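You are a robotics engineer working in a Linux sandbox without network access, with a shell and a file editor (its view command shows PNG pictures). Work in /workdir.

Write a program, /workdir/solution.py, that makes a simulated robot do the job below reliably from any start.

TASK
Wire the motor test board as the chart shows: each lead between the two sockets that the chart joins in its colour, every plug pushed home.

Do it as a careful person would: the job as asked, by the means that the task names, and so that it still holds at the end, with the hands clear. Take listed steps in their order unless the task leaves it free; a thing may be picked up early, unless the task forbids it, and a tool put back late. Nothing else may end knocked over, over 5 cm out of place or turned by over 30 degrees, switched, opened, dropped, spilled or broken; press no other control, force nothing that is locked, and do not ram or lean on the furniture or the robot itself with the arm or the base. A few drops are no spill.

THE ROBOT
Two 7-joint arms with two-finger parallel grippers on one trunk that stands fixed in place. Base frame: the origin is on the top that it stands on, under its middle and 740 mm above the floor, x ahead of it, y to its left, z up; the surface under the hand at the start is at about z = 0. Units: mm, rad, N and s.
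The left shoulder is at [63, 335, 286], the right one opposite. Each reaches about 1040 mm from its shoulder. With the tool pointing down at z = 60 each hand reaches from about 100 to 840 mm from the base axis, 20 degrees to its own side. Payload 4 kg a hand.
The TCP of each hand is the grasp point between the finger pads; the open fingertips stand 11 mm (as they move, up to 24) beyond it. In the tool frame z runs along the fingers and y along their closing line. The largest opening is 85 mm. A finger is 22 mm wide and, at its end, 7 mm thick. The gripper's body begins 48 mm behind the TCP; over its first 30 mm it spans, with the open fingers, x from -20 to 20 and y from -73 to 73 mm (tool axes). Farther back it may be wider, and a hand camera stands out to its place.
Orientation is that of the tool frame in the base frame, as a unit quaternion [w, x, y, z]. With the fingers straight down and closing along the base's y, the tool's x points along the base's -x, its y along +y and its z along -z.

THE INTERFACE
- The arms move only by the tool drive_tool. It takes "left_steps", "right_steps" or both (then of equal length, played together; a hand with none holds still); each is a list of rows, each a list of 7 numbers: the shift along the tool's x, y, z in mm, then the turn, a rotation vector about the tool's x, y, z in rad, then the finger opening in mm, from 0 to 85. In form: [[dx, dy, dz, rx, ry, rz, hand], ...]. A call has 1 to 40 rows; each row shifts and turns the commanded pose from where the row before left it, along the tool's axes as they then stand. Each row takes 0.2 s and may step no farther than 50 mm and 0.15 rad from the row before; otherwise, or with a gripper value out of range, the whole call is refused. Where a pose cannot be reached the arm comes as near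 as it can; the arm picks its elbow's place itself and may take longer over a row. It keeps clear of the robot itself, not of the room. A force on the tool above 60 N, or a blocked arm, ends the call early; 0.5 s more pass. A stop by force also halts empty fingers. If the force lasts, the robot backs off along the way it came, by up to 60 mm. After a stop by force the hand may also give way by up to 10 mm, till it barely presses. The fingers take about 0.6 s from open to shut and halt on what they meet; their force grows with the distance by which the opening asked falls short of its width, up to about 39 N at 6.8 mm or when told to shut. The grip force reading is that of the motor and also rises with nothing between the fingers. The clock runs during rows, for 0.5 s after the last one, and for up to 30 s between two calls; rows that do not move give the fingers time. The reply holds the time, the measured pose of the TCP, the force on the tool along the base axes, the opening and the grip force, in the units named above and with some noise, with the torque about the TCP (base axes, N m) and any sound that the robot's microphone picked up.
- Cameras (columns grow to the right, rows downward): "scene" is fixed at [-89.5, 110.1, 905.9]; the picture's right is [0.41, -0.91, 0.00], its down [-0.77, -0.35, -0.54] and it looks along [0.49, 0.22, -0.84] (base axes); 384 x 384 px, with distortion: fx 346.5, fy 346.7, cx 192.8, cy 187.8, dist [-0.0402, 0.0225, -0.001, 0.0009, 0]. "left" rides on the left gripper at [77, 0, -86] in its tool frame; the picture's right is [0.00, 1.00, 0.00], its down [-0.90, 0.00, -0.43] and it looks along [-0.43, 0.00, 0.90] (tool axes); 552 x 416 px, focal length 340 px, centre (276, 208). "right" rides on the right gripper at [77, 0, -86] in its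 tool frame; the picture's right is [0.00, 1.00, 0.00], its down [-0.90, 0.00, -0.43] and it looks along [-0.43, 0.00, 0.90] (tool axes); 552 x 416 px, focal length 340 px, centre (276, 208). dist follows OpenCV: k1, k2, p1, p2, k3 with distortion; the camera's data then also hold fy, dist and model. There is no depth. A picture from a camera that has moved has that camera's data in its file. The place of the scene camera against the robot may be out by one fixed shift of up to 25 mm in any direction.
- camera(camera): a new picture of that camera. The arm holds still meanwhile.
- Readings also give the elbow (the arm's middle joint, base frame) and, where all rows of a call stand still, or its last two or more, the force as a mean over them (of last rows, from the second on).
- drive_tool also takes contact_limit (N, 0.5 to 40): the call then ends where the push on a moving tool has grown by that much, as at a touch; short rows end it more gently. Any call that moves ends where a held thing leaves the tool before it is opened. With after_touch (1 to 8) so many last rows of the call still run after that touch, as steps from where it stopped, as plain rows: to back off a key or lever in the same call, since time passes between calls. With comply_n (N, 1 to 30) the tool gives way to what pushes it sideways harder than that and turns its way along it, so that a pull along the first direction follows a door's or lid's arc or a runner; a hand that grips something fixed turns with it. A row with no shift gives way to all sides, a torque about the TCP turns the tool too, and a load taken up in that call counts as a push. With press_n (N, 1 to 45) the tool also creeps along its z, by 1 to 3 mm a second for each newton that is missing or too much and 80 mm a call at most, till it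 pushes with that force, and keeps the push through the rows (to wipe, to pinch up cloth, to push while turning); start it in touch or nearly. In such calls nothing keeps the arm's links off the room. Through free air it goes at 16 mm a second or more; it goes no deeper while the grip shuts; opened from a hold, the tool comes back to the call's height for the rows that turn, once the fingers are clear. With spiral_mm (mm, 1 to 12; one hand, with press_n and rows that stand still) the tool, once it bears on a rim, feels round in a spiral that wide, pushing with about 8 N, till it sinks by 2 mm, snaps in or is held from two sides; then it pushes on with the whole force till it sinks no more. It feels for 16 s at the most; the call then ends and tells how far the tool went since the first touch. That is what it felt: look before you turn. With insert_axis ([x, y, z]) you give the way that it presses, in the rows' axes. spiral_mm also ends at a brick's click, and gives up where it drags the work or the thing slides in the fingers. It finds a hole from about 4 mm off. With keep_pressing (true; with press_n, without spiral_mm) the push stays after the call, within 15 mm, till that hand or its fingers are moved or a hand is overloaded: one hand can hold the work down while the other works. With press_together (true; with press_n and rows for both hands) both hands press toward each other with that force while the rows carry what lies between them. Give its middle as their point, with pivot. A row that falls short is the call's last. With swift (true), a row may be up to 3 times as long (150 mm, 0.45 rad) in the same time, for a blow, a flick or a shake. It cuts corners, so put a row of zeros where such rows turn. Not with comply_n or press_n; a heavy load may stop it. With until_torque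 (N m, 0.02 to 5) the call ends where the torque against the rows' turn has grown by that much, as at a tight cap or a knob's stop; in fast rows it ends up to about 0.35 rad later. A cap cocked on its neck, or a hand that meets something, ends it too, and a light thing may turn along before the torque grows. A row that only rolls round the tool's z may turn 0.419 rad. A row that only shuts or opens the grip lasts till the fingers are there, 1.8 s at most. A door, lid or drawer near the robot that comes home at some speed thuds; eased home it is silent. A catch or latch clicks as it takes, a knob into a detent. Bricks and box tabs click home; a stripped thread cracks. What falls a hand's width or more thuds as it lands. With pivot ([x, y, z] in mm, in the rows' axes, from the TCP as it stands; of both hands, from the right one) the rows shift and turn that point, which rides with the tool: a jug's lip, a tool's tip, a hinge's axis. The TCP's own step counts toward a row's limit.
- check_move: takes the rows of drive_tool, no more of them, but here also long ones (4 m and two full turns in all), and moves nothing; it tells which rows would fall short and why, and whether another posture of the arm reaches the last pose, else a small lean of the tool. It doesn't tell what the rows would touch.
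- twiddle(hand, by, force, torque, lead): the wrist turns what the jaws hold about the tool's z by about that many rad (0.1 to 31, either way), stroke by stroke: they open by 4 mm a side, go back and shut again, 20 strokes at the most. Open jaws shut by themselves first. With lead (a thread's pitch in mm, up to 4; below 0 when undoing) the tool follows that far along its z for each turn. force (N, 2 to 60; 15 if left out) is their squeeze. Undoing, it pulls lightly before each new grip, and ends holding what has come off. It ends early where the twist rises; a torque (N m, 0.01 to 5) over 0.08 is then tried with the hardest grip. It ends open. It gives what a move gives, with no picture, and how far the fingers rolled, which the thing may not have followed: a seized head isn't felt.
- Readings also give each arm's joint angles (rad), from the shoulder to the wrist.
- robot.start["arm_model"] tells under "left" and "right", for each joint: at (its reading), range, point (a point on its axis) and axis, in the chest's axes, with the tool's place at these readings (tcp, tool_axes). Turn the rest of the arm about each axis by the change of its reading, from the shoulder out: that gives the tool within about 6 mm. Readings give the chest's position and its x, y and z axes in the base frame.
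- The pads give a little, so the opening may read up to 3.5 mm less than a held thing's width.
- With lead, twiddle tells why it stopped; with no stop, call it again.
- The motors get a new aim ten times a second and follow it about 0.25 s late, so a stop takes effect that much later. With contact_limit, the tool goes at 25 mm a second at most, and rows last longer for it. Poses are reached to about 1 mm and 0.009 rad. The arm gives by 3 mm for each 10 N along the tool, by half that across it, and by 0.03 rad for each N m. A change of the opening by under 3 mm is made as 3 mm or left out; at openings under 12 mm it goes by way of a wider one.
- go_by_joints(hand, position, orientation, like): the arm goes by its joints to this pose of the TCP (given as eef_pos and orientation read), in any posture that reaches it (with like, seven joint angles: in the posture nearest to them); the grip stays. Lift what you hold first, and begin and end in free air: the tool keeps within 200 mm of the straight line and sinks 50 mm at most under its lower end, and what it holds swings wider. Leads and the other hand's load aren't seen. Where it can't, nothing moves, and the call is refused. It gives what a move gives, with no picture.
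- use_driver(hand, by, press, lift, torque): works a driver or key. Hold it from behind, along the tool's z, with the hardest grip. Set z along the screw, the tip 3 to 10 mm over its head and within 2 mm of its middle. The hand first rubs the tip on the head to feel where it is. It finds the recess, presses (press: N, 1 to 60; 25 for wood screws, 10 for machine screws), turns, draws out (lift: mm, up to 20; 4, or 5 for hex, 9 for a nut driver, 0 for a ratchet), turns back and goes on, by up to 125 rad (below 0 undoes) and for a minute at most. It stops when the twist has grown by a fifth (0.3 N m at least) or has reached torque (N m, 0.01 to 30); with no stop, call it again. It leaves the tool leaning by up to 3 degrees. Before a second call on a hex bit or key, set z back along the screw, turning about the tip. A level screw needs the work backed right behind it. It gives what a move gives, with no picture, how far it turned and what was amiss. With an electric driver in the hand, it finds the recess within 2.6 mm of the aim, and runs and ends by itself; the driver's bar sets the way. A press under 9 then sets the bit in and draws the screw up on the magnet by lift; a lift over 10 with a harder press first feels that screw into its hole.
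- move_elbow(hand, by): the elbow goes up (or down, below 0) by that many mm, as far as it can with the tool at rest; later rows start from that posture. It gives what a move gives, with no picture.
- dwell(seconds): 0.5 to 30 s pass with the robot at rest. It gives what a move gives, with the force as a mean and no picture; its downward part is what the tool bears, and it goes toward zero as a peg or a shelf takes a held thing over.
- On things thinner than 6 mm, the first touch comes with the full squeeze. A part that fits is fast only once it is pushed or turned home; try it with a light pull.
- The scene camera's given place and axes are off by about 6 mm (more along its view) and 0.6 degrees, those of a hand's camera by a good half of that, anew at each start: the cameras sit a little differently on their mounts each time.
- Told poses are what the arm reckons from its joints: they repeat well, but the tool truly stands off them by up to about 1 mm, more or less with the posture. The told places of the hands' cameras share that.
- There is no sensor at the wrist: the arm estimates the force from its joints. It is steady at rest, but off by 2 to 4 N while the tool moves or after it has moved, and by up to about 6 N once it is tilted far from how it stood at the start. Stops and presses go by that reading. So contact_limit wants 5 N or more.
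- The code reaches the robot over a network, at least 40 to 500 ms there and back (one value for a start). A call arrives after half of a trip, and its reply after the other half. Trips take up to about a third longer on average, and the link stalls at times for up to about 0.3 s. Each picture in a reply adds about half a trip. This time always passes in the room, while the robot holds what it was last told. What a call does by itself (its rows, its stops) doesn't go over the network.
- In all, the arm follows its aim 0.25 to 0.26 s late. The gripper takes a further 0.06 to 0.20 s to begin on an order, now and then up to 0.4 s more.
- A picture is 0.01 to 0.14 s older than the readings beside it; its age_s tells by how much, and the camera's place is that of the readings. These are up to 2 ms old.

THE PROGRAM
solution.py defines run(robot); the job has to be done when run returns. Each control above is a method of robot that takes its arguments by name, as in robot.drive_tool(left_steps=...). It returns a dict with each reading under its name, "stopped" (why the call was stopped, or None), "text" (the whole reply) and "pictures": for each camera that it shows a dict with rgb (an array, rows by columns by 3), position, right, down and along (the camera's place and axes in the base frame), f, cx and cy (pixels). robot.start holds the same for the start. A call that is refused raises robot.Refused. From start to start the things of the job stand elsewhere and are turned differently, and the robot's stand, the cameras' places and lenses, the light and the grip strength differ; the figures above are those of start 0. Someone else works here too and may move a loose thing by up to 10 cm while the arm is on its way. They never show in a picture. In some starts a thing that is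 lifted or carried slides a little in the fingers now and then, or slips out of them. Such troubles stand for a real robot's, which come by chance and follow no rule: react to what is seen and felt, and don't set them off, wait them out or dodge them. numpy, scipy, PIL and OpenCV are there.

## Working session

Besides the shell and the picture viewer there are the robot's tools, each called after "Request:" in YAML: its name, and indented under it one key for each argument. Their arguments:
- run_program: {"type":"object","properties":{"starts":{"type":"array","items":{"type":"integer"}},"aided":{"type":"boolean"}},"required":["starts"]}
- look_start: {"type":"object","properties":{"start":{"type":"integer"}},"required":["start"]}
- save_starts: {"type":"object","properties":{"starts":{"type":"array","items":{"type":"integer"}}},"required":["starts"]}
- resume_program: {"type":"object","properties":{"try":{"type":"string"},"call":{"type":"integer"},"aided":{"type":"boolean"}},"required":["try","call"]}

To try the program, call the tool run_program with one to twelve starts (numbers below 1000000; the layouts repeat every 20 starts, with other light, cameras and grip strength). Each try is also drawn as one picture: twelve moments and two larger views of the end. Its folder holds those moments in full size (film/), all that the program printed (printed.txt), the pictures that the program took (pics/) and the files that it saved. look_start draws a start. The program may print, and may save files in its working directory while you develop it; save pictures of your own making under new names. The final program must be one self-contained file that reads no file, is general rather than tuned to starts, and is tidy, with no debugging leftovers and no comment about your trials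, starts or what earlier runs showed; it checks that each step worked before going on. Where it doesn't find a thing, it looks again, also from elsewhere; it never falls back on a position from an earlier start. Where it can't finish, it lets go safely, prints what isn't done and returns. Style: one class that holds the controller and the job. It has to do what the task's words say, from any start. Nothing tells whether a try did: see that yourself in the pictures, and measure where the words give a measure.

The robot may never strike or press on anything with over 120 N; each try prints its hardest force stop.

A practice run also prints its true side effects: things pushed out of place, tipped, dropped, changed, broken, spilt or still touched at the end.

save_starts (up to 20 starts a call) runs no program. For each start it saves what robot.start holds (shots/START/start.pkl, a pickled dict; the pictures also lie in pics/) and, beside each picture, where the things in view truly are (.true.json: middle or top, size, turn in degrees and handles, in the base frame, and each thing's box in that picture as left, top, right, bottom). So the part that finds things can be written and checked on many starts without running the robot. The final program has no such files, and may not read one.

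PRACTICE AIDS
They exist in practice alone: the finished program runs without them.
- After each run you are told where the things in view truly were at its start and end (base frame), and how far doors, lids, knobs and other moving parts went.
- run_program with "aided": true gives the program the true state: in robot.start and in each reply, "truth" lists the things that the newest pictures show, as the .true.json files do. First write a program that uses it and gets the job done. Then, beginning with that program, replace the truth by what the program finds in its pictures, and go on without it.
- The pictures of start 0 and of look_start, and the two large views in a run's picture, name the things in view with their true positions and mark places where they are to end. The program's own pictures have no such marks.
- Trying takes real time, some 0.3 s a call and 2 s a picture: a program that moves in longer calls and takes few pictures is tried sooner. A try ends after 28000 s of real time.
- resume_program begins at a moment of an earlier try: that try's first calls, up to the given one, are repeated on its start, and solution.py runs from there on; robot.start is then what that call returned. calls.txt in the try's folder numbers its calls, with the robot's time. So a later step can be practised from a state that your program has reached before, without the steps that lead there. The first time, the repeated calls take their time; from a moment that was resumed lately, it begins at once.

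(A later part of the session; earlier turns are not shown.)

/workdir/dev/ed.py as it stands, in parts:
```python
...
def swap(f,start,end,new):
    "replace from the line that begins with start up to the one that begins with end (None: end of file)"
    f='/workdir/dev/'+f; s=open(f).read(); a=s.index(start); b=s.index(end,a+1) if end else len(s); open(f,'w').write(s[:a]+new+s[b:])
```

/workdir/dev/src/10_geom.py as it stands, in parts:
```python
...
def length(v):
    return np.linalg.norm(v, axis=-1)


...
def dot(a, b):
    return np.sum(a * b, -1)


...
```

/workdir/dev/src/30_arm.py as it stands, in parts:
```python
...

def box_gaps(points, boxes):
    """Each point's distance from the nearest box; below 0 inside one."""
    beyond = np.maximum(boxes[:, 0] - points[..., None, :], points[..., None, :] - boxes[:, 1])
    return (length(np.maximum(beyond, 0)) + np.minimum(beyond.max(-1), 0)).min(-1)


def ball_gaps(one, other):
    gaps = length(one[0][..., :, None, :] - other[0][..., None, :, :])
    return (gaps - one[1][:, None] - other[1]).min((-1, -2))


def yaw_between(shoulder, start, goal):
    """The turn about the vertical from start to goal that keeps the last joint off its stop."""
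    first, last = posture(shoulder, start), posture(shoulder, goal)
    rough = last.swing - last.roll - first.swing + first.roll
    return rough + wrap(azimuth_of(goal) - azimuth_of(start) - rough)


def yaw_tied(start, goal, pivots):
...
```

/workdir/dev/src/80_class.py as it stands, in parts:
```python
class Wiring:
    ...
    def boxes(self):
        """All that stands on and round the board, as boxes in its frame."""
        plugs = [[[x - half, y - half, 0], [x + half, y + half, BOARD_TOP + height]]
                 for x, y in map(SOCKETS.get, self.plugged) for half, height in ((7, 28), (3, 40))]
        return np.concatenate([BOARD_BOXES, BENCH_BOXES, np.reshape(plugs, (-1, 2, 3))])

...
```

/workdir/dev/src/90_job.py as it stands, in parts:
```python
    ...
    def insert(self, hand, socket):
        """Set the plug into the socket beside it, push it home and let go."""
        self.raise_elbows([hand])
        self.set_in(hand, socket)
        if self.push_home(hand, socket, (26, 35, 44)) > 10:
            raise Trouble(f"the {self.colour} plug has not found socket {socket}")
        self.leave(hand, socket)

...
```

```bash
cd /workdir/dev; cat src/80_class.py
```

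```text
class Wiring:
    """The robot's controller, and the job of wiring the board."""

    def __init__(self, robot):
        self.robot = robot
        self.now = robot.start
        chest, axes = np.array(self.now["chest position"]), np.array(self.now["chest axes"])
        self.shoulder = {h: chest + np.array(self.now["arm_model"][h]["point"][1]) @ axes for h in HANDS}
        self.opening = {hand: 85.0 for hand in HANDS}
        self.camera_error = {hand: np.zeros(6) for hand in HANDS}
        self.white = {hand: np.ones(3) for hand in HANDS}
        self.board = None       # x, y and yaw
        self.chart = {}         # colour: its two sockets
        self.places = {}        # hand: the places where it could take a hanging plug
        self.plan = None        # how the lead in work is passed between the hands and plugged in
        self.overview = []      # the latest views of the table
        self.colour = None      # the lead in work
        self.held = {}          # hand: the pose of its plug in the tool frame
        self.plugged = set()    # sockets that have their plug
        self.standing = {}      # socket: its plug's azimuth and how far it is from home, when last seen
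        self.inspected = True   # whether the board was looked over since anything on it may have changed
        self.sounds = []        # what was heard since the last plug was set in
        self.cables = np.zeros((0, 3))      # points on the plugged leads
        self.shunned = []       # places from which the hand could not take a plug of the lead in work
        self.mended = []        # sockets whose plug needed mending, once for each time

    # Readings

    def pose(self, hand):
        w, x, y, z = self.now[f"{hand}_orientation"]
        return posed(Rotation.from_quat([x, y, z, w]).as_matrix(), np.array(self.now[f"{hand}_eef_pos"], float))

    def poses(self, hands=HANDS):
        return {hand: self.pose(hand) for hand in hands}

    def roll(self, hand):
        return self.now[f"{hand}_joint angles"][6] * JOINT_SIGNS[hand][6]

    def width(self, hand):
        return self.now[f"{hand}_gripper_width"]

    def picture(self, hand):
        picture = self.robot.camera(camera=hand)["pictures"][hand]
        view = corrected(view_of(picture, hand), self.camera_error[hand])
        view.white = self.white[hand]
        return view

    def socket(self, name):
        return on_board(self.board, [*SOCKETS[name], BOARD_TOP])

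    def dangling(self, hand):
        """Whether a lead hangs free from this hand."""
        return list(self.held) == [hand] and not self.plugged & set(self.chart[self.colour])

    # Planning

    def boxes(self):
        """All that stands on and round the board, as boxes in its frame."""
        plugs = [[[x - half, y - half, 0], [x + half, y + half, BOARD_TOP + height]]
                 for x, y in map(SOCKETS.get, self.plugged) for half, height in ((7, 28), (3, 40))]
        return np.concatenate([BOARD_BOXES, BENCH_BOXES, np.reshape(plugs, (-1, 2, 3))])

    def room(self, hand, poses, opening, floor=-1.0):
        """How far the hand and its arm are, at each pose, from the things that rise above a floor."""
        middles, radii = arm_balls(self.shoulder[hand], poses)
        robot = (length(middles[..., :2]) - radii - 60).min(-1)
        for shoulder in self.shoulder.values():
            beside = middles[..., :len(HAND_BALLS), :] - shoulder
            beside[..., 2] = np.maximum(beside[..., 2], 0)
            robot = np.minimum(robot, (length(beside) - HAND_BALLS[:, 3] - 65).min(-1))
        if self.board is None:
            return robot
        boxes = self.boxes()
        boxes = boxes[boxes[:, 1, 2] > floor]
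        bulk = box_gaps(to_board(self.board, middles), boxes) - radii
        fingers = box_gaps(to_board(self.board, placed(poses, finger_points(opening))), boxes)
        return np.minimum(robot, np.minimum(bulk.min(-1), fingers.min(-1)))

    def apart(self, poses):
        """How far the two arms are from each other at these poses (one or many a hand)."""
        return ball_gaps(*(arm_balls(self.shoulder[hand], poses[hand]) for hand in HANDS))

    def winding(self, poses):
        """The direction from the right hand to the left one (0 if that is to the left), and a number that pairs
        of poses share if the hands can carry a lead from one to the other with no wrist meeting its stop."""
        direction = wrap(bearing(poses["left"][..., :3, 3] - poses["right"][..., :3, 3]) - np.pi / 2)
        number = 0
        for hand, outwards in zip(HANDS, (direction + np.pi / 2, direction - np.pi / 2)):
            arm = posture(self.shoulder[hand], poses[hand])
            azimuth = outwards + wrap(azimuth_of(poses[hand]) - outwards)
            number = 10 * number + np.round((azimuth - arm.swing + arm.roll) / (2 * np.pi))
        return direction, number

    def awkward(self, hand, poses, opening, need=10.0, want=30.0, floor=-1.0):
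        """A cost for each pose: 0 if easy and roomy, 100 or more if not to be used."""
        return (crowded(posture(self.shoulder[hand], poses).ease, 0, 0.25)
                + crowded(self.room(hand, poses, opening, floor), need, want))

    def hindrance(self, poses, others=None):
        """A cost for passing through each of these poses of one hand or both."""
        both = {**(others or self.poses()), **poses}
        costs = crowded(self.apart(both), 4, 30)
        for hand, own in poses.items():
            costs = costs + self.awkward(hand, own, 12 if len(poses) == 2 or others else self.opening[hand], 2, 30)
            if self.board is not None:
                lowest = lead_under(own, self.held[hand])[..., -1, :] if self.dangling(hand) else own[..., :3, 3] - 40 * UP
                leads = [[[*-BOARD_HALF, 0], [*BOARD_HALF, 140 if self.plugged else 90]]]
                gaps = box_gaps(to_board(self.board, lowest), np.concatenate([leads, BENCH_BOXES]))
                costs += 2 * crowded(gaps, -np.inf, 30)
        for hand in filter(self.dangling, () if others else HANDS):
            lead = lead_under(both[hand], self.held[hand]), np.full(6, 20)
            costs += 3 * crowded(ball_gaps(lead, arm_balls(self.shoulder[OTHER[hand]], both[OTHER[hand]])), -np.inf, 20)
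        return costs

    def ways(self, goals, starts=None, step=40.0, gentle=False, pivot=None):
        """Each hand's poses, row by row, from where it is (or from starts) to its goal. One hand goes
        straight or round a pivot; two swing round their middle, so that a lead between them stays slack."""
        starts = starts or self.poses(goals)
        if len(goals) == 2:
            pivots = [np.mean([end[h][:3, 3] for h in HANDS], 0) for end in (starts, goals)]
            yaws = {h: yaw_tied(starts[h], goals[h], pivots) for h in goals}
        elif pivot is None:
            pivots, yaws = None, {h: wrap(azimuth_of(goals[h]) - azimuth_of(starts[h])) for h in goals}
        else:
            pivots, yaws = [pivot] * 2, {h: yaw_between(self.shoulder[h], starts[h], goals[h]) for h in goals}
        return paced(lambda shares: {h: between(starts[h], goals[h], yaws[h], shares, pivots) for h in goals}, step, gentle)

    def ways_through(self, stops, **options):
        """The hands' ways through these stops (each a pose for every hand)."""
        return joined([self.ways(goals, starts, **options) for starts, goals in zip(stops, stops[1:])])

    def route(self, stops, leg, others=None):
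        """The best ways from the first of these stops to the second by any of the others, with leg(i, j)
        as the ways from one to another; None if there are none. Legs are tried as they seem of use."""
        spans = []
        for hand, poses in stops.items():
            places, rolls = poses[:, :3, 3], posture(self.shoulder[hand], poses).roll
            spans += [length(places[:, None] - places) / 40, np.abs(rolls[:, None] - rolls) / 0.145]
        own = self.hindrance(stops, others)
        costs = 3 + np.max(spans, 0) * (1 + np.minimum(own[:, None], own).clip(0, 6))
        legs, best, least = {}, None, 1e4
        for _ in range(150 * (own[1] < 100)):
            totals, before = dijkstra(costs, indices=0, return_predecessors=True)
            if totals[1] > 0.8 * least:
                break
            chain = [1]
            while chain[0]:
                chain.insert(0, before[chain[0]])
            pairs = list(zip(chain, chain[1:]))
            for pair in set(pairs) - set(legs):
                legs[pair] = leg(*pair)
                met = self.hindrance(legs[pair], others)
                met[np.logical_and.accumulate((met >= 100) & (met < met[0] + 10))] = 6
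                costs[pair] = 3 + np.sum(1 + 2 * met[1:]) + 1e4 * (met.max() >= 100)
            if sum(costs[pair] for pair in pairs) < least:
                best, least = pairs, sum(costs[pair] for pair in pairs)
        return best and joined([legs[pair] for pair in best])

    def route_alone(self, hand, goal, starts=None):
        """The best way for one hand to a far pose, over or round whatever is between."""
        shoulder, ends = self.shoulder[hand], np.array([(starts or self.poses())[hand], goal])
        swing, radius, height, roll = combinations(np.radians(np.arange(-100, 101, 20)), [330, 430, 530], [250, 350, 450],
                                                   np.linspace(*posture(shoulder, ends).roll, 2))
        upright = posed(leaning(azimuth_of(ends)), ends[:, :3, 3])
        vias = np.concatenate([backed(ends, 50), backed(ends, 110)]
                              + [shifted(poses, UP * by) for poses in (ends, upright) for by in (40, 100, 180, 260)]
                              + [posed(leaning(swing - roll), shoulder * [1, 1, 0] + heading(swing) * radius[:, None] + np.outer(height, UP))])
        stops = np.concatenate([ends, vias[self.hindrance({hand: vias}, starts) < 100]])
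        joints = posture(shoulder, stops).joints
        if not starts:
            joints[0, 6] = self.roll(hand) + wrap(joints[0, 6] - self.roll(hand))
        return self.route({hand: stops}, lambda i, j: paced(
            lambda shares: {hand: tool_poses(shoulder, joints[i] + np.outer(shares, joints[j] - joints[i]))},
            40, self.dangling(hand)), starts)

    def route_together(self, starts, goals):
        """The best ways for both hands to far poses, with a lead between them."""
        x, y, z, azimuth = combinations(np.arange(-160, 161, 80), np.arange(-320, 321, 80), [130, 210], around(18))
        vias = abreast(on_board(self.board, np.column_stack([x, y, z])), azimuth)
        vias = stacked(*(raised(end, [50, 110, 170]) for end in (starts, goals)), vias)
        vias = chosen(vias, self.winding(vias)[1] == self.winding(starts)[1])
        stops = stacked(starts, goals, chosen(vias, self.hindrance(vias) < 100))
        return self.route(stops, lambda i, j: self.ways(chosen(stops, j), chosen(stops, i), step=30))

    def resting_pose(self, hand, *others):
        """The cost of the hand's best pose high up and clear of these poses of the other one, and that pose."""
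        swing, radius, height, twist = combinations(np.radians(np.arange(-90, 91, 15)), [340, 400], [70, 160], [-1.6, 0, 1.6])
        places = self.shoulder[hand] + heading(swing) * radius[:, None] + np.outer(height, UP)
        poses = posed(leaning(swing + twist), places)
        gaps = self.apart({hand: poses[:, None], OTHER[hand]: np.array(others)}).min(1)
        costs = (self.awkward(hand, poses, 85, 20, 60) + 3 * crowded(gaps, 35, 200) + np.abs(twist) / 20
                 + np.maximum(600 - length(places[:, :2] - self.board[:2]), 0) / 300
                 + length(places - self.pose(hand)[:3, 3]) / 2000)
        return costs.min(), poses[costs.argmin()]

    # Moving

    def drive(self, ways, **options):
        """Lead the hands along their ways; tells why the move was stopped, or None."""
        rows = {hand: rows_along(way, self.opening[hand]) for hand, way in ways.items()}
        for first in range(0, min(map(len, rows.values())), 40):
            self.now = self.robot.drive_tool(
                **{f"{hand}_steps": steps[first:first + 40].tolist() for hand, steps in rows.items()}, **options)
            self.sounds += re.findall(r"heard: (.*)", self.now["text"])
            if any(self.width(hand) < 8 for hand in self.held):
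                raise Trouble("a plug has slipped from the fingers")
            if self.now["stopped"]:
                return self.now["stopped"]
        return None

    def arrived(self, hand, goal):
        miss = np.linalg.inv(goal) @ self.pose(hand)
        return length(miss[:3, 3]) < 4 and length(turn_of(miss[:3, :3])) < 0.04

    def follow(self, ways):
        """Lead the hands along their ways, and see that they get to the end."""
        goals = {hand: way[-1] for hand, way in ways.items()}
        for _ in range(2):
            stopped = self.drive(ways)
            if stopped:
                raise Trouble(f"a move was stopped: {stopped}")
            if all(self.arrived(hand, goal) for hand, goal in goals.items()):
                return
            self.raise_elbows(goals)
            ways = self.ways(goals)
        raise Trouble("a hand fell short of its pose")

    def move(self, hand, goal, **options):
        self.follow(self.ways({hand: goal}, **options))

    def raise_elbows(self, hands):
        for hand in hands:
            sag = posture(self.shoulder[hand], self.pose(hand)).elbow[2] - self.now[f"{hand}_elbow"][2]
            if sag > 25:
                self.now = self.robot.move_elbow(hand=hand, by=float(sag))

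    def travel(self, hand, goal):
        """Take one hand to a far pose, and see that its elbow is up there."""
        other = OTHER[hand]
        if not self.arrived(hand, goal):
            if other not in self.held and self.board is not None and self.apart({hand: goal, other: self.pose(other)}) < 30:
                self.rest(other, goal)
            ways = self.route_alone(hand, goal)
            if not ways:
                raise Trouble(f"no free way for the {hand} hand")
            if stopped := self.drive(ways):
                raise Trouble(f"a move was stopped: {stopped}")
        self.raise_elbows([hand])
        arm = posture(self.shoulder[hand], goal)
        if length(self.now[f"{hand}_elbow"] - arm.elbow) > 120 or not self.arrived(hand, goal):
            self.settle(hand, goal)

    def carry(self, goals):
        """Take both hands, with the lead between them, to far poses."""
        if not all(self.arrived(hand, goal) for hand, goal in goals.items()):
            ways = self.route_together(self.poses(), goals)
            if not ways:
                raise Trouble(f"no free way for the {self.colour} lead")
            self.follow(ways)

    def settle(self, hand, goal):
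        """Go by the joints to a pose nearby, into the posture with the elbow up."""
        x, y, z, w = Rotation.from_matrix(goal[:3, :3]).as_quat()
        like = posture(self.shoulder[hand], goal).joints * JOINT_SIGNS[hand]
        try:
            self.now = self.robot.go_by_joints(hand=hand, position=goal[:3, 3].tolist(),
                                               orientation=[w, x, y, z], like=like.tolist())
        except self.robot.Refused:
            pass
        if not self.arrived(hand, goal):
            raise Trouble(f"the {hand} hand cannot reach its pose")

    def grip(self, hand, opening):
        self.opening[hand] = float(opening)
        if opening > 0:
            self.held.pop(hand, None)
        self.now = self.robot.drive_tool(**{f"{hand}_steps": [[0, 0, 0, 0, 0, 0, self.opening[hand]]]})

    def press(self, hand, force, **options):
        """Push straight down with this force."""
        down = -self.pose(hand)[2, :3]
        self.drive({hand: np.array([self.pose(hand)] * 7)}, press_n=force, insert_axis=down.tolist(), **options)

    def rest(self, hand, *coming):
        """Take the hand out of the way of the other one, and of the poses that it is going to."""
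        cost, pose = self.resting_pose(hand, self.pose(OTHER[hand]), *coming)
        if cost >= 100:
            raise Trouble(f"no room for the {hand} hand")
        self.travel(hand, pose)

    def look(self, target, distance, sight=-UP, hands=HANDS, roll=None, hiding=None):
        """A picture of the target from about this direction, by the hand that has it easiest;
        roll is wanted of its last joint, and hiding(camera places) is a cost for what is in the way."""
        poses, off = viewing_poses(target, distance, unit(sight))
        common = 2 * off + 100 * (poses[:, 2, 2] > -0.45) + (hiding(placed(poses, CAMERA_AT[None])) if hiding else 0)
        options = []
        for hand in hands:
            rolls = posture(self.shoulder[hand], poses).roll
            costs = (common + self.awkward(hand, poses, 85, 20, 60) + length(poses[:, :3, 3] - self.pose(hand)[:3, 3]) / 1500
                     + (np.abs(rolls - self.roll(hand)) / 8 if roll is None else np.abs(rolls - roll)))
            options.append((costs.min(), hand, poses[costs.argmin()]))
        cost, hand, pose = min(options, key=lambda option: option[0])
        if cost >= 100:
            raise Trouble("no pose to look from")
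        if self.board is not None:
            self.rest(OTHER[hand], pose)
        self.opening[hand] = 85.0
        self.travel(hand, pose)
        return self.picture(hand)

    # The board and the chart

    def find_board(self):
        """Find the board, and learn from its sockets how each hand's camera truly sits."""
        middle = sum(self.pose(hand)[:3, 3] for hand in HANDS) / 2 * [1, 1, 0]
        elsewhere = (self.look(middle + shift, 450, hands=[hand]) for shift, hand in (
            ([-130, 0, 0], HANDS[int(middle[1] < 0)]), ([-100, 220, 0], "left"), ([-100, -220, 0], "right"),
            ([60, 120, 0], "left"), ([60, -120, 0], "right")))
        first = (view_of(self.robot.start["pictures"][hand], hand) for hand in HANDS)
        for view in itertools.chain(first, elsewhere):
            board, count = match_board(socket_spots(view))
            if count >= 9:
                self.board = board
                break
        else:
            raise Trouble("the board is not to be seen")
        target = on_board(self.board, [-15, 0, BOARD_TOP])
        views = {}
        for hand in HANDS:
            rolls = np.array([2.3, 0.8, -0.8, -2.3]) * (1 if self.roll(hand) > 0 else -1)
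            views[hand] = [self.look(target, distance, hands=[hand], roll=roll)
                           for roll, distance in zip(rolls, (330, 220, 330, 220))]
        self.board, self.camera_error = fit_board(views["left"] + views["right"], self.board)
        self.white = {hand: board_white(views[hand], self.board) for hand in HANDS}

    def read_chart(self):
        for distance, aside, down in ((420, 0, 0.75), (380, 0.3, 0.6), (380, -0.3, 0.6), (340, 0, 0.5)):
            sight = yawed(self.board[2]) @ [1, aside, -down]
            self.chart = chart_pairs(self.look(on_board(self.board, [290, 0, 130]), distance, sight), self.board)
            if self.chart:
                return
        raise Trouble("the chart cannot be read")
```

```bash
cd /workdir/dev; cat src/90_job.py src/99_run.py
```

```text
    # Planning how it is plugged in

    def seats(self, hand, socket, azimuths=around(36)):
        """Tool poses that have the hand's plug home in a socket, and what each costs."""
        plugs = posed(frame(-UP, heading(azimuths)), self.socket(socket) + UP * BODY_HALF[2])
        poses = plugs @ np.linalg.inv(self.held.get(hand, holding(SLANT, GRIP_POINT)))
        costs = sum(self.awkward(hand, backed(poses, by), 19, 1, 14, BOARD_TOP) for by in (0, 70))
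        return poses, costs + crushing(self.cables, poses)

    def clear_shift(self, hand, socket, seat):
        """The shift from a seat to where a plug can be lowered with no cable under it."""
        radius, way = combinations([0, 10, 20, 30], around(16))
        shifts = heading(way) * radius[:, None]
        places = self.socket(socket) + shifts
        cables = length(places[:, None, :2] - self.cables[:, :2]).min(1, initial=99)
        plugs = np.min([length(places - self.socket(other)) for other in self.plugged - {socket}] + [99 + radius], 0)
        costs = (4 * crowded(cables, -np.inf, 22) + crowded(plugs, 20, 26) + radius / 60
                 + crowded(box_gaps(to_board(self.board, places), BOARD_BOXES[1:]), 10, 16)
                 + self.awkward(hand, shifted(seat, shifts + 20 * UP), 12, 2, 14, BOARD_TOP))
        return shifts[costs.argmin()] * (costs.min() < 100)

    def waiting_poses(self, seat):
        """Poses behind or beside a hand at its seat, for the hand with the lead's other plug; and their costs."""
        aside, slope, turn, lean = combinations(np.radians(np.arange(-90, 91, 30)), np.radians([30, 45, 60]),
                                                np.radians(np.arange(-90, 91, 30)), np.radians([15, 32]))
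        way = azimuth_of(seat) + np.pi + aside
        places = placed(seat, GRIP_POINT[None]) + 130 * (heading(way) * np.cos(slope)[:, None] + np.outer(np.sin(slope), UP))
        costs = (aside ** 2 + turn ** 2) / 3 + abs(slope - 0.9) + snagging(self.cables, places - PIN_TIP * UP) / 20
        return posed(leaning(way + turn, lean), places, GRIP_POINT), costs

    def turning(self, hand, starts, seats, first):
        """What it costs to bring a lead's second plug round the first one, from starts to seats."""
        yaws = yaw_between(self.shoulder[hand], starts, seats)
        before, after = (bearing(poses[..., :3, 3] - self.socket(first)) for poses in (starts, seats))
        facing = wrap(azimuth_of(starts) - before) + yaws - wrap(after - before)
        return facing ** 2 / 4 + np.abs(yaws) / 3 + 100 * (np.abs(facing) > 3.7)

    def second_way(self, hand, start, socket, first):
        """The best way for a lead's second plug round the first one and down beside its socket; or None."""
        anchor = self.socket(first) + UP * BODY_HALF[2]

        def highest(pose, share):
            away = placed(pose, GRIP_POINT[None])[0] - anchor
            return shifted(pose, UP * (share * np.sqrt(max(TETHER ** 2 - away[:2] @ away[:2], 60 ** 2)) - away[2]))

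        seats, costs = self.seats(hand, socket)
        costs += self.turning(hand, start, seats, first)
        best, found = 50, None
        for index, share in itertools.product(np.argsort(costs), (1, 0.75)):
            if costs[index] < best - 0.5:
                low = shifted(seats[index], self.clear_shift(hand, socket, seats[index]) + 22 * UP)
                stops = [{hand: stop} for stop in (start, highest(start, share), highest(low, share), low)]
                legs = [self.ways(goals, starts, step=12, pivot=anchor) for starts, goals in zip(stops, stops[1:])]
                tips = placed(legs[1][hand], GRIP_POINT[None])[:, 0] - PIN_TIP * UP
                cost = (costs[index] + self.awkward(hand, joined(legs)[hand], 12, 2, 14, BOARD_TOP).max() / 2
                        + snagging(self.cables, tips).max() / 20 + 1 - share)
                if cost < best:
                    best, found = cost, joined(legs)
        return found

    def beginnings(self):
        """The ways to begin plugging in: cost, hand, its socket and the other's, and both hands' poses."""
        sockets = self.chart[self.colour]
        for hand, (first, second) in itertools.product(HANDS, (sockets, sockets[::-1])):
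            other = OTHER[hand]
            seats, seat_costs = self.seats(hand, first)
            goals, goal_costs = self.seats(other, second)
            for seat, seat_cost in zip(seats[seat_costs < 100], seat_costs[seat_costs < 100]):
                waits, costs = self.waiting_poses(seat)
                costs += (seat_cost + length(waits[:, :3, 3] - self.socket(second)) / 150
                          + (goal_costs + self.turning(other, waits[:, None], goals, first)).min(1))
                likely = np.argsort(costs)[:120]
                waits = waits[likely]
                costs = costs[likely] + self.awkward(other, waits, 12) + crowded(
                    np.minimum(*(self.apart({hand: backed(seat, by), other: waits}) for by in (0, 70))), 10, 40)
                for index in np.argsort(costs)[:4]:
                    yield costs[index], hand, first, second, {hand: seat, other: waits[index]}

    def make_plan(self):
        """Choose how the lead is plugged in and, to suit that, where each hand takes its hanging plug."""
        windings = {hand: self.winding(places.abreast) for hand, places in self.places.items()}
        plans = []
        for cost, hand, first, second, poses in self.beginnings():
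            direction, number = self.winding(poses)
            plan = SimpleNamespace(cost=cost, hand=hand, first=first, second=second, poses=poses, hang={}, last=[])
            for taker, (directions, numbers) in windings.items():
                places = self.places[taker]
                costs = places.costs / 2 + np.abs(directions - direction) / 3 + 3 * (numbers != number)
                plan.cost += costs.min()
                plan.hang[taker] = places.centres[costs.argmin()], places.azimuths[costs.argmin()]
                plan.last += [taker] * int(numbers[costs.argmin()] == number)
            plans.append(plan)
        for self.plan in sorted((plan for plan in plans if plan.cost < 50 and plan.last), key=lambda plan: plan.cost):
            if self.workable(self.plan):
                return
        raise Trouble(f"no way to bring the {self.colour} lead to its sockets")

    def workable(self, plan):
        """Whether there are free ways for all that a plan needs."""
        other = OTHER[plan.hand]
        stops = [self.stands(ABREAST, taker) for taker in plan.last] + [raised(plan.poses, OVERHEAD)]
        self.plugged.add(plan.first)
        ways = self.second_way(other, plan.poses[other], plan.second, plan.first)
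        self.plugged.remove(plan.first)
        if not ways or self.hindrance(raised(plan.poses, np.linspace(30, OVERHEAD, 4))).max() >= 100:
            return False
        retreat = self.retreat(plan.hand, plan.poses)[-1]
        _, rest = self.resting_pose(plan.hand, *ways[other][::-3])
        return (self.route_alone(plan.hand, rest, {**plan.poses, plan.hand: retreat})
                and all(self.route_together(*ends) for ends in itertools.combinations(stops, 2)))

    def retreat(self, hand, poses):
        """A hand's way straight back from a seat, as far as the arm has it easy."""
        way = backed(poses[hand], np.arange(0, 151, 15)[:, None])
        easy = self.awkward(hand, way, 19) + crowded(self.apart({**poses, hand: way}), 10, 30) < 1
        easy[:5] = True
        return way[np.logical_and.accumulate(easy)]

    # Plugging it in

    def plug_first(self):
        hand, socket, poses = self.plan.hand, self.plan.first, self.plan.poses
        turns = np.radians(np.arange(-20, 21, 5))
        seats, costs = self.seats(hand, socket, azimuth_of(poses[hand]) + turns)
        seat = seats[np.argmin(costs + 3 * np.abs(turns) + crowded(self.apart({**poses, hand: seats}), 5, 40))]
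        shift = self.clear_shift(hand, socket, seat)
        low = {hand: shifted(seat, shift + 22 * UP), OTHER[hand]: shifted(poses[OTHER[hand]], shift / 2 + 10 * UP)}
        if self.hindrance(raised(low, [10, OVERHEAD - 22])).max() >= 100:
            low = raised({**poses, hand: seat}, 22)
        self.carry(raised(poses, OVERHEAD))
        for holder in HANDS:
            self.check_hold(holder, self.picture(holder))
            if not insertable(self.held[holder]):
                raise Trouble(f"the {self.colour} plug has shifted in the fingers")
        self.follow(self.ways_through([self.poses(), raised(low, OVERHEAD - 22), low], step=15))
        self.insert(hand, socket)

    def plug_second(self, hand, socket, first):
        self.check_hold(hand, self.picture(hand))
        ways = self.second_way(hand, self.pose(hand), socket, first)
        if not ways:
            self.put_down(hand)
            raise Trouble(f"no way to bring the {self.colour} plug to {socket}")
        self.rest(OTHER[hand], *ways[hand][::-3])
        self.follow(ways)
        self.insert(hand, socket)
        self.rest(hand)

    def hover(self, hand, place):
        """Set the held plug upright with its tip just over a place."""
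        plug = posed(frame(-UP, self.pose(hand)[:3, 0]), place + UP * (PIN_TIP + 5))
        self.move(hand, plug @ np.linalg.inv(self.held[hand]), step=6)

    def tip(self, hand):
        return placed(self.pose(hand) @ self.held[hand], UP[None] * PIN_TIP)[0]

    def set_in(self, hand, socket):
        """Bring the pin into the socket; if it meets the rim, feel round for the hole."""
        self.hover(hand, self.socket(socket))
        view = self.picture(hand)
        self.check_hold(hand, view)
        place = self.socket(socket) + board_shift(view, self.board)
        self.hover(hand, place)
        self.sounds = []
        self.drive(self.ways({hand: shifted(self.pose(hand), -11 * UP)}, step=2), contact_limit=6)
        if place[2] - self.tip(hand)[2] < 4:
            self.press(hand, 15, spiral_mm=6)

    def see_plug(self, hand, socket, turns=(0,)):
        """Which way the plug between the fingers faces, and how far it is from home."""
        view = aligned(self.picture(hand), self.board)
        return standing_plug([view], self.colour, self.socket(socket), azimuth_of(self.pose(hand)) + np.radians(turns))

    def push_home(self, hand, socket, forces):
        """Press the plug down, harder each time, till it has snapped home; gives how far from home it is left."""
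        for force in forces:
            self.press(hand, force)
            _, proud = self.see_plug(hand, socket)
            if proud > 10 or proud < PROUD and any("snap" in sound for sound in self.sounds):
                break
        return proud

    def insert(self, hand, socket):
        """Set the plug into the socket beside it, push it home and let go."""
        self.raise_elbows([hand])
        self.set_in(hand, socket)
        if self.push_home(hand, socket, (26, 35, 44)) > 10:
            raise Trouble(f"the {self.colour} plug has not found socket {socket}")
        self.leave(hand, socket)

    def leave(self, hand, socket):
        """Let go of a plug in its socket, see how it stays, and draw the fingers back from among the leads."""
        self.grip(hand, 19)
        self.plugged.add(socket)
        self.inspected = False
        self.standing[socket] = self.see_plug(hand, socket, np.arange(-36, 37, 6))
        self.follow({hand: self.retreat(hand, self.poses())})

    # Checking and mending

    def inspect(self):
        """Look the board over: see where the cables run and how each plug stands. What seems amiss gets a closer look."""
        views = [aligned(self.look(on_board(self.board, [-5, -35 * aside, 50]), 285, yawed(self.board[2]) @ [ahead, aside, -1]), self.board)
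                 for ahead, aside in ((0.25, 0.7), (0.75, 0), (0.25, -0.7))]
        begun = [colour for colour in self.chart if colour == self.colour or self.plugged & set(self.chart[colour])]
        self.cables = cable_points(views, [colour for colour in begun if colour != "white"], self.board)
        for colour in begun:
            for socket in self.chart[colour]:
                before = self.state(socket)
                self.judge(views, colour, socket)
                if self.state(socket) != before or before == "proud":
                    self.judge(self.closer_views(socket), colour, socket)
        self.inspected = True

    def state(self, socket):
        return "empty" if socket not in self.plugged else "proud" if self.standing[socket][1] > PROUD else "home"

    def judge(self, views, colour, socket):
        """Note whether a socket has its plug, and how that stands. One that was seen home after mending stays so."""
        if occupied(views, colour, self.socket(socket)) < (-0.05 if socket in self.plugged else 0.3):
            self.plugged.discard(socket)
        elif socket not in self.mended or self.state(socket) != "home":
            self.plugged.add(socket)
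            self.standing[socket] = standing_plug(views, colour, self.socket(socket))

    def closer_views(self, socket):
        """Two slanting views of a socket, past whatever stands round it."""
        place, cables = self.socket(socket), KDTree(self.cables)

        def hiding(eyes):
            sights = unit(eyes - place)
            lines = place + np.multiply.outer([0, 14, 28], UP)[:, None, None] + sights * np.arange(24, 160, 4)[:, None]
            blocked = (cables.query(lines)[0] < 6) | (box_gaps(to_board(self.board, lines), self.boxes()) < 2)
            return 4 * blocked.any(-1).mean(0) + 15 * np.maximum(sights[:, 0, 2] - 0.8, 0)

        return [aligned(self.look(place + 15 * UP, 260, yawed(self.board[2]) @ [0.6, aside, -1], hiding=hiding), self.board)
                for aside in (-0.6, 0.6)]

    def regrip(self, socket):
        """Take a plug again as it stands in its socket; gives the hand that has it."""
        azimuth, proud = self.standing[socket]
        quarter, turn = combinations(around(4), np.radians([0, -10, 10, -20, 20]))
        options = []
        for hand in HANDS:
            self.plugged.remove(socket)
            seats, costs = self.seats(hand, socket, azimuth + quarter + turn)
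            self.plugged.add(socket)
            costs += 5 * np.abs(turn) + [3 * sum(length(seat[:3, 3] - place) < 3 for place in self.shunned) for seat in seats]
            options.append((costs.min(), hand, seats[costs.argmin()]))
        cost, hand, seat = min(options, key=lambda option: option[0])
        if cost >= 100:
            raise Trouble(f"the plug in socket {socket} cannot be reached")
        self.shunned.append(seat[:3, 3])
        seat = shifted(seat, proud * UP)
        way = self.retreat(hand, {hand: seat, OTHER[hand]: self.resting_pose(OTHER[hand], seat)[1]})
        self.rest(OTHER[hand], *way)
        self.opening[hand] = 24.0
        self.travel(hand, way[-1])
        self.inspected = False
        if not self.drive(self.ways({hand: seat}, step=5), contact_limit=12):
            self.grip(hand, 0)
        if not 10 < self.width(hand) < 13.5:
            self.leave(hand, socket)
            raise Trouble(f"the fingers missed the plug in socket {socket}")
        self.held[hand] = holding(SLANT, GRIP_POINT)
        return hand

    def unplug(self, socket):
        """Pull a plug out; it stays in the hand, which is given."""
        hand = self.regrip(socket)
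        self.drive(self.ways({hand: shifted(self.pose(hand), 34 * UP)}, step=2))
        self.check_hold(hand, self.picture(hand))
        if self.tip(hand)[2] < BOARD_TOP + 2:
            self.leave(hand, socket)
            raise Trouble(f"the plug in socket {socket} does not come out")
        self.plugged.remove(socket)
        return hand

    def mend(self, socket):
        """Press a plug that is not home; if that was tried, pull it out to set it in afresh."""
        self.mended.append(socket)
        if self.mended.count(socket) % 2:
            hand = self.regrip(socket)
            self.push_home(hand, socket, [44])
            self.leave(hand, socket)
        else:
            self.unplug(socket)

    # The job

    def faults(self, colour):
        """The sockets of a lead that lack their plug, or whose plug was not home when last seen."""
        return [socket for socket in self.chart[colour] if self.state(socket) != "home"]

    def advance(self):
        """Do the next step with the lead in work."""
        sockets = self.chart[self.colour]
        done = [socket for socket in sockets if socket in self.plugged]
        unfit = [hand for hand, hold in self.held.items() if not insertable(hold)]
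        if len(self.held) == 2:
            if unfit or list(self.held)[-1] not in self.plan.last:
                self.hand_over((unfit or self.plan.last)[0])
            else:
                self.plug_first()
        elif self.held and done:
            self.plug_second(*self.held, *set(sockets) - set(done), *done)
        elif self.held and slant_of(*self.held.values()) < 0:
            self.put_down(*self.held)
        elif self.held:
            self.take(OTHER[next(iter(self.held))])
        elif not self.inspected:
            self.inspect()
        elif len(done) == 2:
            self.mend(self.faults(self.colour)[0])
        elif done:
            self.plugged.remove(*done)
            self.make_plan()
            self.plugged.add(*done)
            self.rise(self.unplug(*done))
        else:
            self.make_plan()
            self.pick()

    def rise(self, hand):
        """Lift a hand straight up: till its lead hangs free if it can, or a little if it is low."""
        pose = self.pose(hand)
        heights = np.arange(0, (320 if self.dangling(hand) else 110) - pose[2, 3], 10)
        way = shifted(pose, np.outer(heights, UP))
        easy = (posture(self.shoulder[hand], way).ease > 0) & (self.apart({**self.poses(), hand: way}) > 5)
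        way = way[np.logical_and.accumulate(easy | (heights < 25))]
        if len(way) > 1:
            self.drive({hand: way})

    def put_down(self, hand):
        """Let go of the hand's plug: low over the table if its lead hangs free, else where it is."""
        if self.dangling(hand):
            self.lay_down(hand)
        else:
            self.inspected = False
        self.grip(hand, 30)
        self.overview = []
        self.rise(hand)

    def regroup(self):
        """After a trouble: see what the hands still hold, and bring them clear."""
        self.overview = []
        for hand in HANDS:
            if self.opening[hand] == 0 and self.width(hand) < 8:
                self.grip(hand, 22)
                self.inspected = False
        for hand in sorted(HANDS, key=lambda hand: hand in self.held):
            self.rise(hand)

    def attempt(self, step, *arguments):
        """Do a step; tells whether it worked."""
        try:
            step(*arguments)
            return True
        except (Trouble, self.robot.Refused) as trouble:
            print(f"Trouble: {trouble}")
        with contextlib.suppress(Trouble, self.robot.Refused):
            self.regroup()
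        return False

    def wire(self, colour):
        """Work on a lead till both its plugs are seen to be home; if that fails, let go of it."""
        self.colour, self.shunned = colour, []
        steps = 36
        while steps > 0 and (not self.inspected or self.faults(colour)):
            steps -= 1 if self.attempt(self.advance) else 4
        for hand in list(self.held):
            if not self.attempt(self.put_down, hand):
                self.grip(hand, 30)

    def work(self):
        for step in (self.find_board, self.read_chart):
            if not any(self.attempt(step) for _ in range(3)):
                print("Not done: no lead is plugged in.")
                return
        self.places = {hand: self.hanging_places(hand) for hand in HANDS}
        # The sockets by the motor come first, as they need the most room.
        order = sorted(self.chart, key=lambda colour: min(length(MOTOR - SOCKETS[socket]) for socket in self.chart[colour]))
        for colour in order * 3:
            if self.faults(colour):
                self.wire(colour)
        for hand in HANDS:
            self.attempt(self.rest, hand)
        for colour in order:
            for socket in self.faults(colour):
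                print(f"Not done: the {colour} plug is not home in socket {socket}.")


def run(robot):
    Wiring(robot).work()
```

```bash
cd /workdir/dev; cat hook.py; cat build.sh; cat ed.py; cat load.py; cat sum.py
```

```text
# ---- dev hook (not part of the final program)
import pickle, time, traceback, sys
np.set_printoptions(precision=1, suppress=True, linewidth=170)
LEADS, TROUBLES, RESUME = @LEADS@, @TROUBLES@, @RESUME@
LOG = open('log.txt', 'w')
def log(*a): print(*a, file=LOG, flush=True)
def stack(n, skip=2):
    f = sys._getframe(skip); who = []
    while f and len(who) < n:
        if f.f_code.co_name not in ('drive', 'follow', 'move', 'call', '<genexpr>', 'advance', 'wire', 'work', 'run', 'wrapped'): who.append(f.f_code.co_name)
        f = f.f_back
    return who
class Spy:
    def __init__(s, robot): s.r = robot; s.start = robot.start; s.Refused = robot.Refused; s.n = RESUME or 0; s.t0 = time.time(); s.states = {}
    def __getattr__(s, name):
        def call(**kw):
            s.n += 1
            who = stack(2)
            try: rep = getattr(s.r, name)(**kw)
            except s.Refused as e:
                print('REFUSED', name, str(e)[:100]); log(f'{s.n} REFUSED {name} {e}'); raise
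            if name == 'camera': return rep
            opts = ' '.join(f"{k[0] if k.endswith('steps') else k}={len(v) if k.endswith('steps') else v}" for k, v in kw.items() if k not in ('like', 'orientation', 'position', 'insert_axis'))
            line = f"{s.n} t={rep.get('t'):.0f} {name if name != 'drive_tool' else ''} {'<'.join(who)} {opts}"
            for h in HANDS:
                if h + '_steps' in kw or kw.get('hand') == h:
                    line += f" | {np.array(rep[h+'_eef_pos'])} F{np.array(rep[h+'_force'])} w{rep[h+'_gripper_width']}"
            if rep.get('stopped'): line += ' STOP ' + str(rep['stopped'])[:100]
            extra = [l for l in rep.get('text', '').split('\n') if not l.startswith(('left_', 'right_', 't:', 'chest', 'truth', 'stopped', 'right joints allow', 'left joints allow')) and l.strip()]
            if extra: line += ' TXT ' + ' / '.join(extra)[:260]
            log(line)
            return rep
        return call
_fit = fit_plug
def fit_plug(views, colour, plug, leeway, expected=None):
    r = _fit(views, colour, plug, leeway, expected)
    who = stack(1)[0]
    if who not in ('lying_plugs', 'standing_plug', 'hanging_plug'):
        JOB.note(who, r[0], r[1])
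    return r
_hang = hanging_plug
def hanging_plug(views, colour, centre):
    r = _hang(views, colour, centre)
    if r is None: log('   no hanging plug')
    else: JOB.note(f'hang {r[:3,3]-centre}', r, 0)
    return r
_height = standing_plug
def standing_plug(views, colour, socket, *az):
    r = _height(views, colour, socket, *az)
    if az: JOB.note(f'proud {r[1]:.1f}', posed(frame(-UP, heading(r[0])), socket + UP * (14 + r[1])), 0, colour)
    return r
_shift = board_shift
def board_shift(view, board):
    r = _shift(view, board); log('   board shift', r); return r
class Done(Exception): pass
class Dev(Wiring):
    k = 0; leads = 0; troubles = 0
    def note(s, what, P, support, colour=None):
        line = f"   {what} sup{support:.2f} at {P[:3,3]} pin {P[:3,2]*57.3}"
        ts = [t for t in s.now.get('truth') or [] if t['name'] == (colour or s.colour) + ' plug']
        if ts:
            c = P[:3, 3] + 3 * P[:3, 2]; t = min(ts, key=lambda t: length(c - t['centre']))
            line += f" ERR {c - t['centre']} tilt {np.degrees(np.arccos(-P[2,2])):.0f}/{t.get('tilt')}"
        elif what.startswith('proud'): line += ' ERR [0] tilt -'
        log(line)
    def check_hold(s, hand, view):
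        super().check_hold(hand, view); h = s.held[hand]
        log(f"   hold {hand} {h[:3,3]} slant {np.degrees(slant_of(h)):.1f} ok={insertable(h)}")
    def inspect(s):
        super().inspect(); log('   inspect', ' '.join(f'{k}:{v[1]:.1f}' for k, v in s.standing.items() if k in s.plugged), len(s.cables))
    def closer_views(s, socket):
        log('   closer', socket, s.state(socket), s.standing.get(socket)); return super().closer_views(socket)
    def clear_shift(s, *a):
        r = super().clear_shift(*a)
        if stack(1)[0] == 'plug_first': log('   column', r)
        return r
    def picture(s, hand):
        v = super().picture(hand); s.k += 1
        d = dict(vars(v)); d['maps'] = {}; d['rgb'] = v.rgb.astype(np.uint8)
        d.update(board=s.board, pose={h: s.pose(h) for h in HANDS}, truth=s.now.get('truth'), t=s.now['t'], call=s.robot.n, width=s.now[hand + '_gripper_width'], colour=s.colour, held=dict(s.held), plugged=set(s.plugged), plan=s.plan, cables=s.cables)
        who = [w for w in stack(4) if w not in ('look', 'see_plug')][0]
        v.name = f'v{s.robot.n:04d}_{who}_{hand[0]}'
        pickle.dump(d, open(v.name + '.pkl', 'wb')); log(f'{s.robot.n} pic {v.name}')
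        return v
    def advance(s):
        s.robot.states[s.robot.n] = pickle.dumps({k: v for k, v in vars(s).items() if k not in ('robot', 'now', 'overview')})
        s.robot.states['now', s.robot.n] = {k: v for k, v in s.now.items() if k != 'pictures'}
        pickle.dump(s.robot.states, open('states.pkl', 'wb'))
        log(f'== {s.robot.n} advance {s.colour} held={list(s.held)} plugged={sorted(s.plugged)}')
        try: super().advance()
        except Trouble as e:
            log('!! TROUBLE', e); s.troubles += 1
            if s.troubles > TROUBLES: print(s.robot.n, e); raise Done
            raise
    def wire(s, colour):
        super().wire(colour); s.leads += 1
        if s.leads >= LEADS: raise Done
    def find_board(s):
        if not RESUME: super().find_board(); log('board', s.board * [1, 1, 57.3], s.camera_error, s.white)
    def read_chart(s):
        if not RESUME: super().read_chart()
def run(robot):
    global JOB
    spy = Spy(robot)
    if RESUME:
        import base64
        job = Dev.__new__(Dev); job.robot = spy; job.now = robot.start; job.overview = []
        vars(job).update(pickle.loads(base64.b64decode(@STATE@))); job.leads = job.troubles = 0; job.sounds = []
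    else: job = Dev(spy)
    JOB = job
    try:
        if RESUME: job.wire(job.colour)
        job.work()
    except Done: pass
    except Exception: print(traceback.format_exc()[-600:])
    print('end t', job.now['t'], 'wall', round(time.time() - spy.t0), 'calls', spy.n, 'plugged', len(job.plugged))
    pickle.dump({k: v for k, v in vars(job).items() if k not in ('robot', 'now', 'overview')}, open('state.pkl', 'wb'))
#!/bin/sh
# build.sh [dev LEADS TROUBLES [RUNDIR CALL]]: solution.py from src/, with the dev hook if asked
cd /workdir/dev; cat src/*.py > ../solution.py
[ "$1" = dev ] && python - "$@" >> ../solution.py <<'P'
import sys,pickle,base64
a=sys.argv[2:]+[None]*4
st=repr(base64.b64encode(pickle.load(open('/workdir/runs/'+a[2]+'/states.pkl','rb'))[int(a[3])])) if a[2] else 'None'
print(open('hook.py').read().replace('@LEADS@',a[0] or '99').replace('@TROUBLES@',a[1] or '99').replace('@RESUME@',a[3] or 'None').replace('@STATE@',st))
P
python -m py_compile ../solution.py && wc -l ../solution.py
def sub(f,a,b):
    f='/workdir/dev/'+f; s=open(f).read(); assert s.count(a)>=1,(f,a); open(f,'w').write(s.replace(a,b,1))
def swap(f,start,end,new):
    "replace from the line that begins with start up to the one that begins with end (None: end of file)"
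    f='/workdir/dev/'+f; s=open(f).read(); a=s.index(start); b=s.index(end,a+1) if end else len(s); open(f,'w').write(s[:a]+new+s[b:])
import glob,pickle,time,os,sys
for _f in sorted(glob.glob('/workdir/dev/src/*.py')): pass
exec(compile(''.join(open(f).read() for f in sorted(glob.glob('/workdir/dev/src/*.py'))),'/workdir/solution.py','exec'))
np.set_printoptions(precision=2,suppress=True,linewidth=170)
def V(f):
    d=pickle.load(open(f,'rb')); d['rgb']=d['rgb'].astype(np.float32); d['name']=f; d['maps']={}; return SimpleNamespace(**d)
class Fake:
    """ideal robot for dry runs"""
    class Refused(Exception): pass
    def __init__(s,n):
        s.start=pickle.load(open(f'/workdir/shots/{n}/start.pkl','rb')); s.start['text']=''; s.now=dict(s.start); s.rows=0
        s.job=None
    def set(s,h,T):
        x,y,z,w=Rotation.from_matrix(T[:3,:3]).as_quat(); a=posture(s.job.shoulder[h],T)
        s.now={**s.now,h+'_eef_pos':T[:3,3],h+'_orientation':[w,x,y,z],h+'_joint angles':a.joints*JOINT_SIGNS[h],h+'_elbow':a.elbow}
    def drive_tool(s,**kw):
        for h in HANDS:
            if h+'_steps' in kw:
                T=s.job.pose(h); W=[]
                for r in kw[h+'_steps']:
                    assert np.linalg.norm(r[:3])<=50 and np.linalg.norm(r[3:6])<=.15
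                    T=T@posed(turned(r[3:6]),np.array(r[:3])); W.append(T)
                s.set(h,T); W=np.array(W); s.rows+=len(W); a=posture(s.job.shoulder[h],W)
                s.worst=min(getattr(s,'worst',9),a.ease.min()); s.gap=min(getattr(s,'gap',999),s.job.room(h,W,40).min())
        return s.now
    def camera(s,camera): return s.now
    def dwell(s,seconds): return s.now
BOARDS={0:(450,260,-45),1:(380,192,-45),2:(344,153,-45),3:(281,-50,0),4:(333,-100,0),5:(334,3,0),14:(450,335,-45),16:(283,-94,0),19:(485,299,-45)}
import json
def truth(n):
    out={}
    for f in glob.glob(f'/workdir/shots/{n%20}/pics/*.true.json'):
        for t in json.load(open(f))['things']:
            if t['name'].endswith('plug'): out[(t['name'].split()[0],*t['centre'])]=t
    return [(k[0],np.array(k[1:]),t) for k,t in out.items()]
def load_run(d):
    st=pickle.load(open(d+'/state.pkl','rb')); vs=[V(f) for f in sorted(glob.glob(d+'/v*.pkl'))]
    return st,vs,int(d.rstrip('/').split('start')[-1])
def survey():
    for d in sorted(glob.glob('/workdir/runs/009_start*')+glob.glob('/workdir/runs/010_start*')):
        st,vs,n=load_run(d); b=st['board']
        W={h:board_white([v for v in vs if 'cal' in v.name and v.hand==h][-4:],b) for h in HANDS}
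        vs=[corrected(v,st['camera_error'][v.hand]) for v in vs]
        for v in vs: v.white=W[v.hand]
        yield n,b,vs
def crop(v,colour,T,half=32,size=200,maps=True,text=''):
    c=project(v,T[:3,3]); sc=v.f/((T[:3,3]-v.position)@v.axes[:,2]); k=size/(2*half*sc)
    M=np.array([[k,0,size/2-k*c[0]],[0,k,size/2-k*c[1]]]); im=cv2.warpAffine(np.clip(v.rgb,0,255).astype(np.uint8),M,(size,size),flags=cv2.INTER_CUBIC)[:,:,::-1].copy()
    pts,ways,ends=plug_outline((v.position-T[:3,3])@T[:3,:3])
    for p,e in zip(project(v,placed(T,pts))@M[:,:2].T+M[:,2],ends): cv2.circle(im,tuple((p*8).astype(int).tolist()),8,(0,255,0) if e else (255,0,255),-1,cv2.LINE_AA,3)
    cv2.putText(im,text,(2,12),0,.4,(0,255,255),1)
    if not maps: return im
    m=cv2.warpAffine(coloured(v,colour),M,(size,size)); return np.vstack([im,np.repeat((m*255).astype(np.uint8)[...,None],3,2)])
def sheet(ims,cols,out='/workdir/view/a.png'):
    ims=list(ims)
    while len(ims)%cols: ims.append(np.zeros_like(ims[0]))
    cv2.imwrite(out,np.vstack([np.hstack(ims[i:i+cols]) for i in range(0,len(ims),cols)]))
def old(f,x=np.load('/workdir/runs/005_start3/x.npy')):
    r=pickle.load(open(f,'rb')); h,p=list(r['pictures'].items())[0]; v=corrected(view_of(p,h),x[:6] if h=='right' else x[7:13]); v.white=np.array([1.03,1,.93]); v.truth=r.get('truth'); return v
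def run_views(run,*kinds):
    return [V(f) for f in sorted(glob.glob(f'/workdir/runs/{run}/v*.pkl')) if not kinds or any(f'_{k}_' in f for k in kinds)]
def true_plug(v,near,colour=None):
    ts=[t for t in v.truth or [] if t['name']==(colour or v.colour)+' plug']
    if not ts: return None
    t=min(ts,key=lambda t:length(near-t['centre'])); return t if length(near-t['centre'])<70 else None
def restore(run,call,cls=None):
    S=pickle.load(open(f'/workdir/runs/{run}/states.pkl','rb')); r=Fake(int(run.split('start')[1])%20); j=(cls or Wiring)(r); r.job=j
    vars(j).update(pickle.loads(S[call])); j.now=r.now=S['now',call]; return j
import subprocess,sys,re
# sum.py RUN...: one line per lead
for run in sys.argv[1:]:
    t=subprocess.run(['python','brief.py',run],capture_output=True,text=True).stdout; print('##',run); last=None; o=''
    for l in t.split('\n'):
        m=re.match(r'== (\d+) (\w+) \[(.*?)\](.*)',l)
        if not m: continue
        if m[2]!=last: o+=f'\n{m[1]} {m[2]}'; last=m[2]
        r=m[4]; k=[]
        for w in re.findall(r'!! TROUBLE.*|SPIRAL|P\d\d|~\w+|p-?[\d.]+|\d+STOP|\d+SHORT|nohang|ok=False|[A-Z0-9]+:-?[\d.]+|[htc]\(\d+',r):
            if w[:2] in('h(','t(','c('):
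                if w[0]!='h' and int(w[2:])>3: k.append(w+')')
            elif ':' in w and not w.startswith('!!'):
                if float(w.split(':')[1])>0.4: k.append(w)
            elif w not in('P26','~snap'): k.append(w.replace('!! TROUBLE',f'!{m[1]}')[:48].replace('SPIRAL','S'))
        if ':' in r and '!!' not in r: k.append(f"n{len(re.findall(r'[A-Z0-9]+:',r))}")
        o+=' '+(' '.join(k) or '.')
    print(o.strip())
```

```bash
cd /workdir/dev; export OMP_NUM_THREADS=1; cat > /tmp/e.py <<'E'
import sys; sys.path.insert(0,'/workdir/dev')
from ed import *
swap('src/30_arm.py','def box_gaps','def yaw_between','''def box_gaps(points, boxes):
    """Each point's distance from the nearest box; below 0 inside one."""
    gaps = []
    for some in np.array_split(points.reshape(-1, 1, 3), points.size // 3000 + 1):
        beyond = np.maximum(boxes[:, 0] - some, some - boxes[:, 1])
        gaps.append((length(np.maximum(beyond, 0)) + np.minimum(beyond.max(-1), 0)).min(-1))
    return np.concatenate(gaps).reshape(points.shape[:-1])


def ball_gaps(one, other):
    """The least gap between two sets of balls, each given as middles and radii."""
    squares = -2 * one[0] @ np.swapaxes(other[0], -1, -2)
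    squares += dot(one[0], one[0])[..., :, None] + 1e-3
    squares += dot(other[0], other[0])[..., None, :]
    return (np.sqrt(squares) - (one[1][:, None] + other[1])).min((-1, -2))


''')
E
python /tmp/e.py; cat t_mem.py; python t_mem.py
```

```text
from load import *
import tracemalloc
j=restore('016_start9',528); vs=run_views('016_start9','survey')[:4]; iv=run_views('016_start9','inspect')[-3:]; hv=run_views('016_start9','watch')[-2:]
def m(name,f):
    tracemalloc.start(); t0=time.time(); f(); print(name,f'{tracemalloc.get_traced_memory()[1]/1e6:.0f} MB {time.time()-t0:.1f}s'); tracemalloc.stop()
P=j.plugged; j.plugged=set()
m('hanging_places',lambda:j.hanging_places('left')); j.plugged=P
m('make_plan',j.make_plan)
m('lying',lambda:lying_plugs(vs,'white',j.board,(-380,-520),(330,520)))
m('cables',lambda:cable_points(iv,list(HUES),j.board))
m('hanging',lambda:hanging_plug(hv,'white',j.plan.hang['left'][0]))
m('route_together',lambda:j.route_together(j.stands(ABREAST,'left'),raised(j.plan.poses,OVERHEAD)))
m('rest',lambda:j.resting_pose('left',*[j.pose('right')]*12))
m('spots',lambda:socket_spots(vs[0]))
hanging_places 65 MB 4.9s
make_plan 20 MB 7.4s
lying 73 MB 2.3s
cables 64 MB 0.5s
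hanging 57 MB 1.6s
route_together 9 MB 1.9s
rest 31 MB 0.1s
spots 103 MB 0.1s
```

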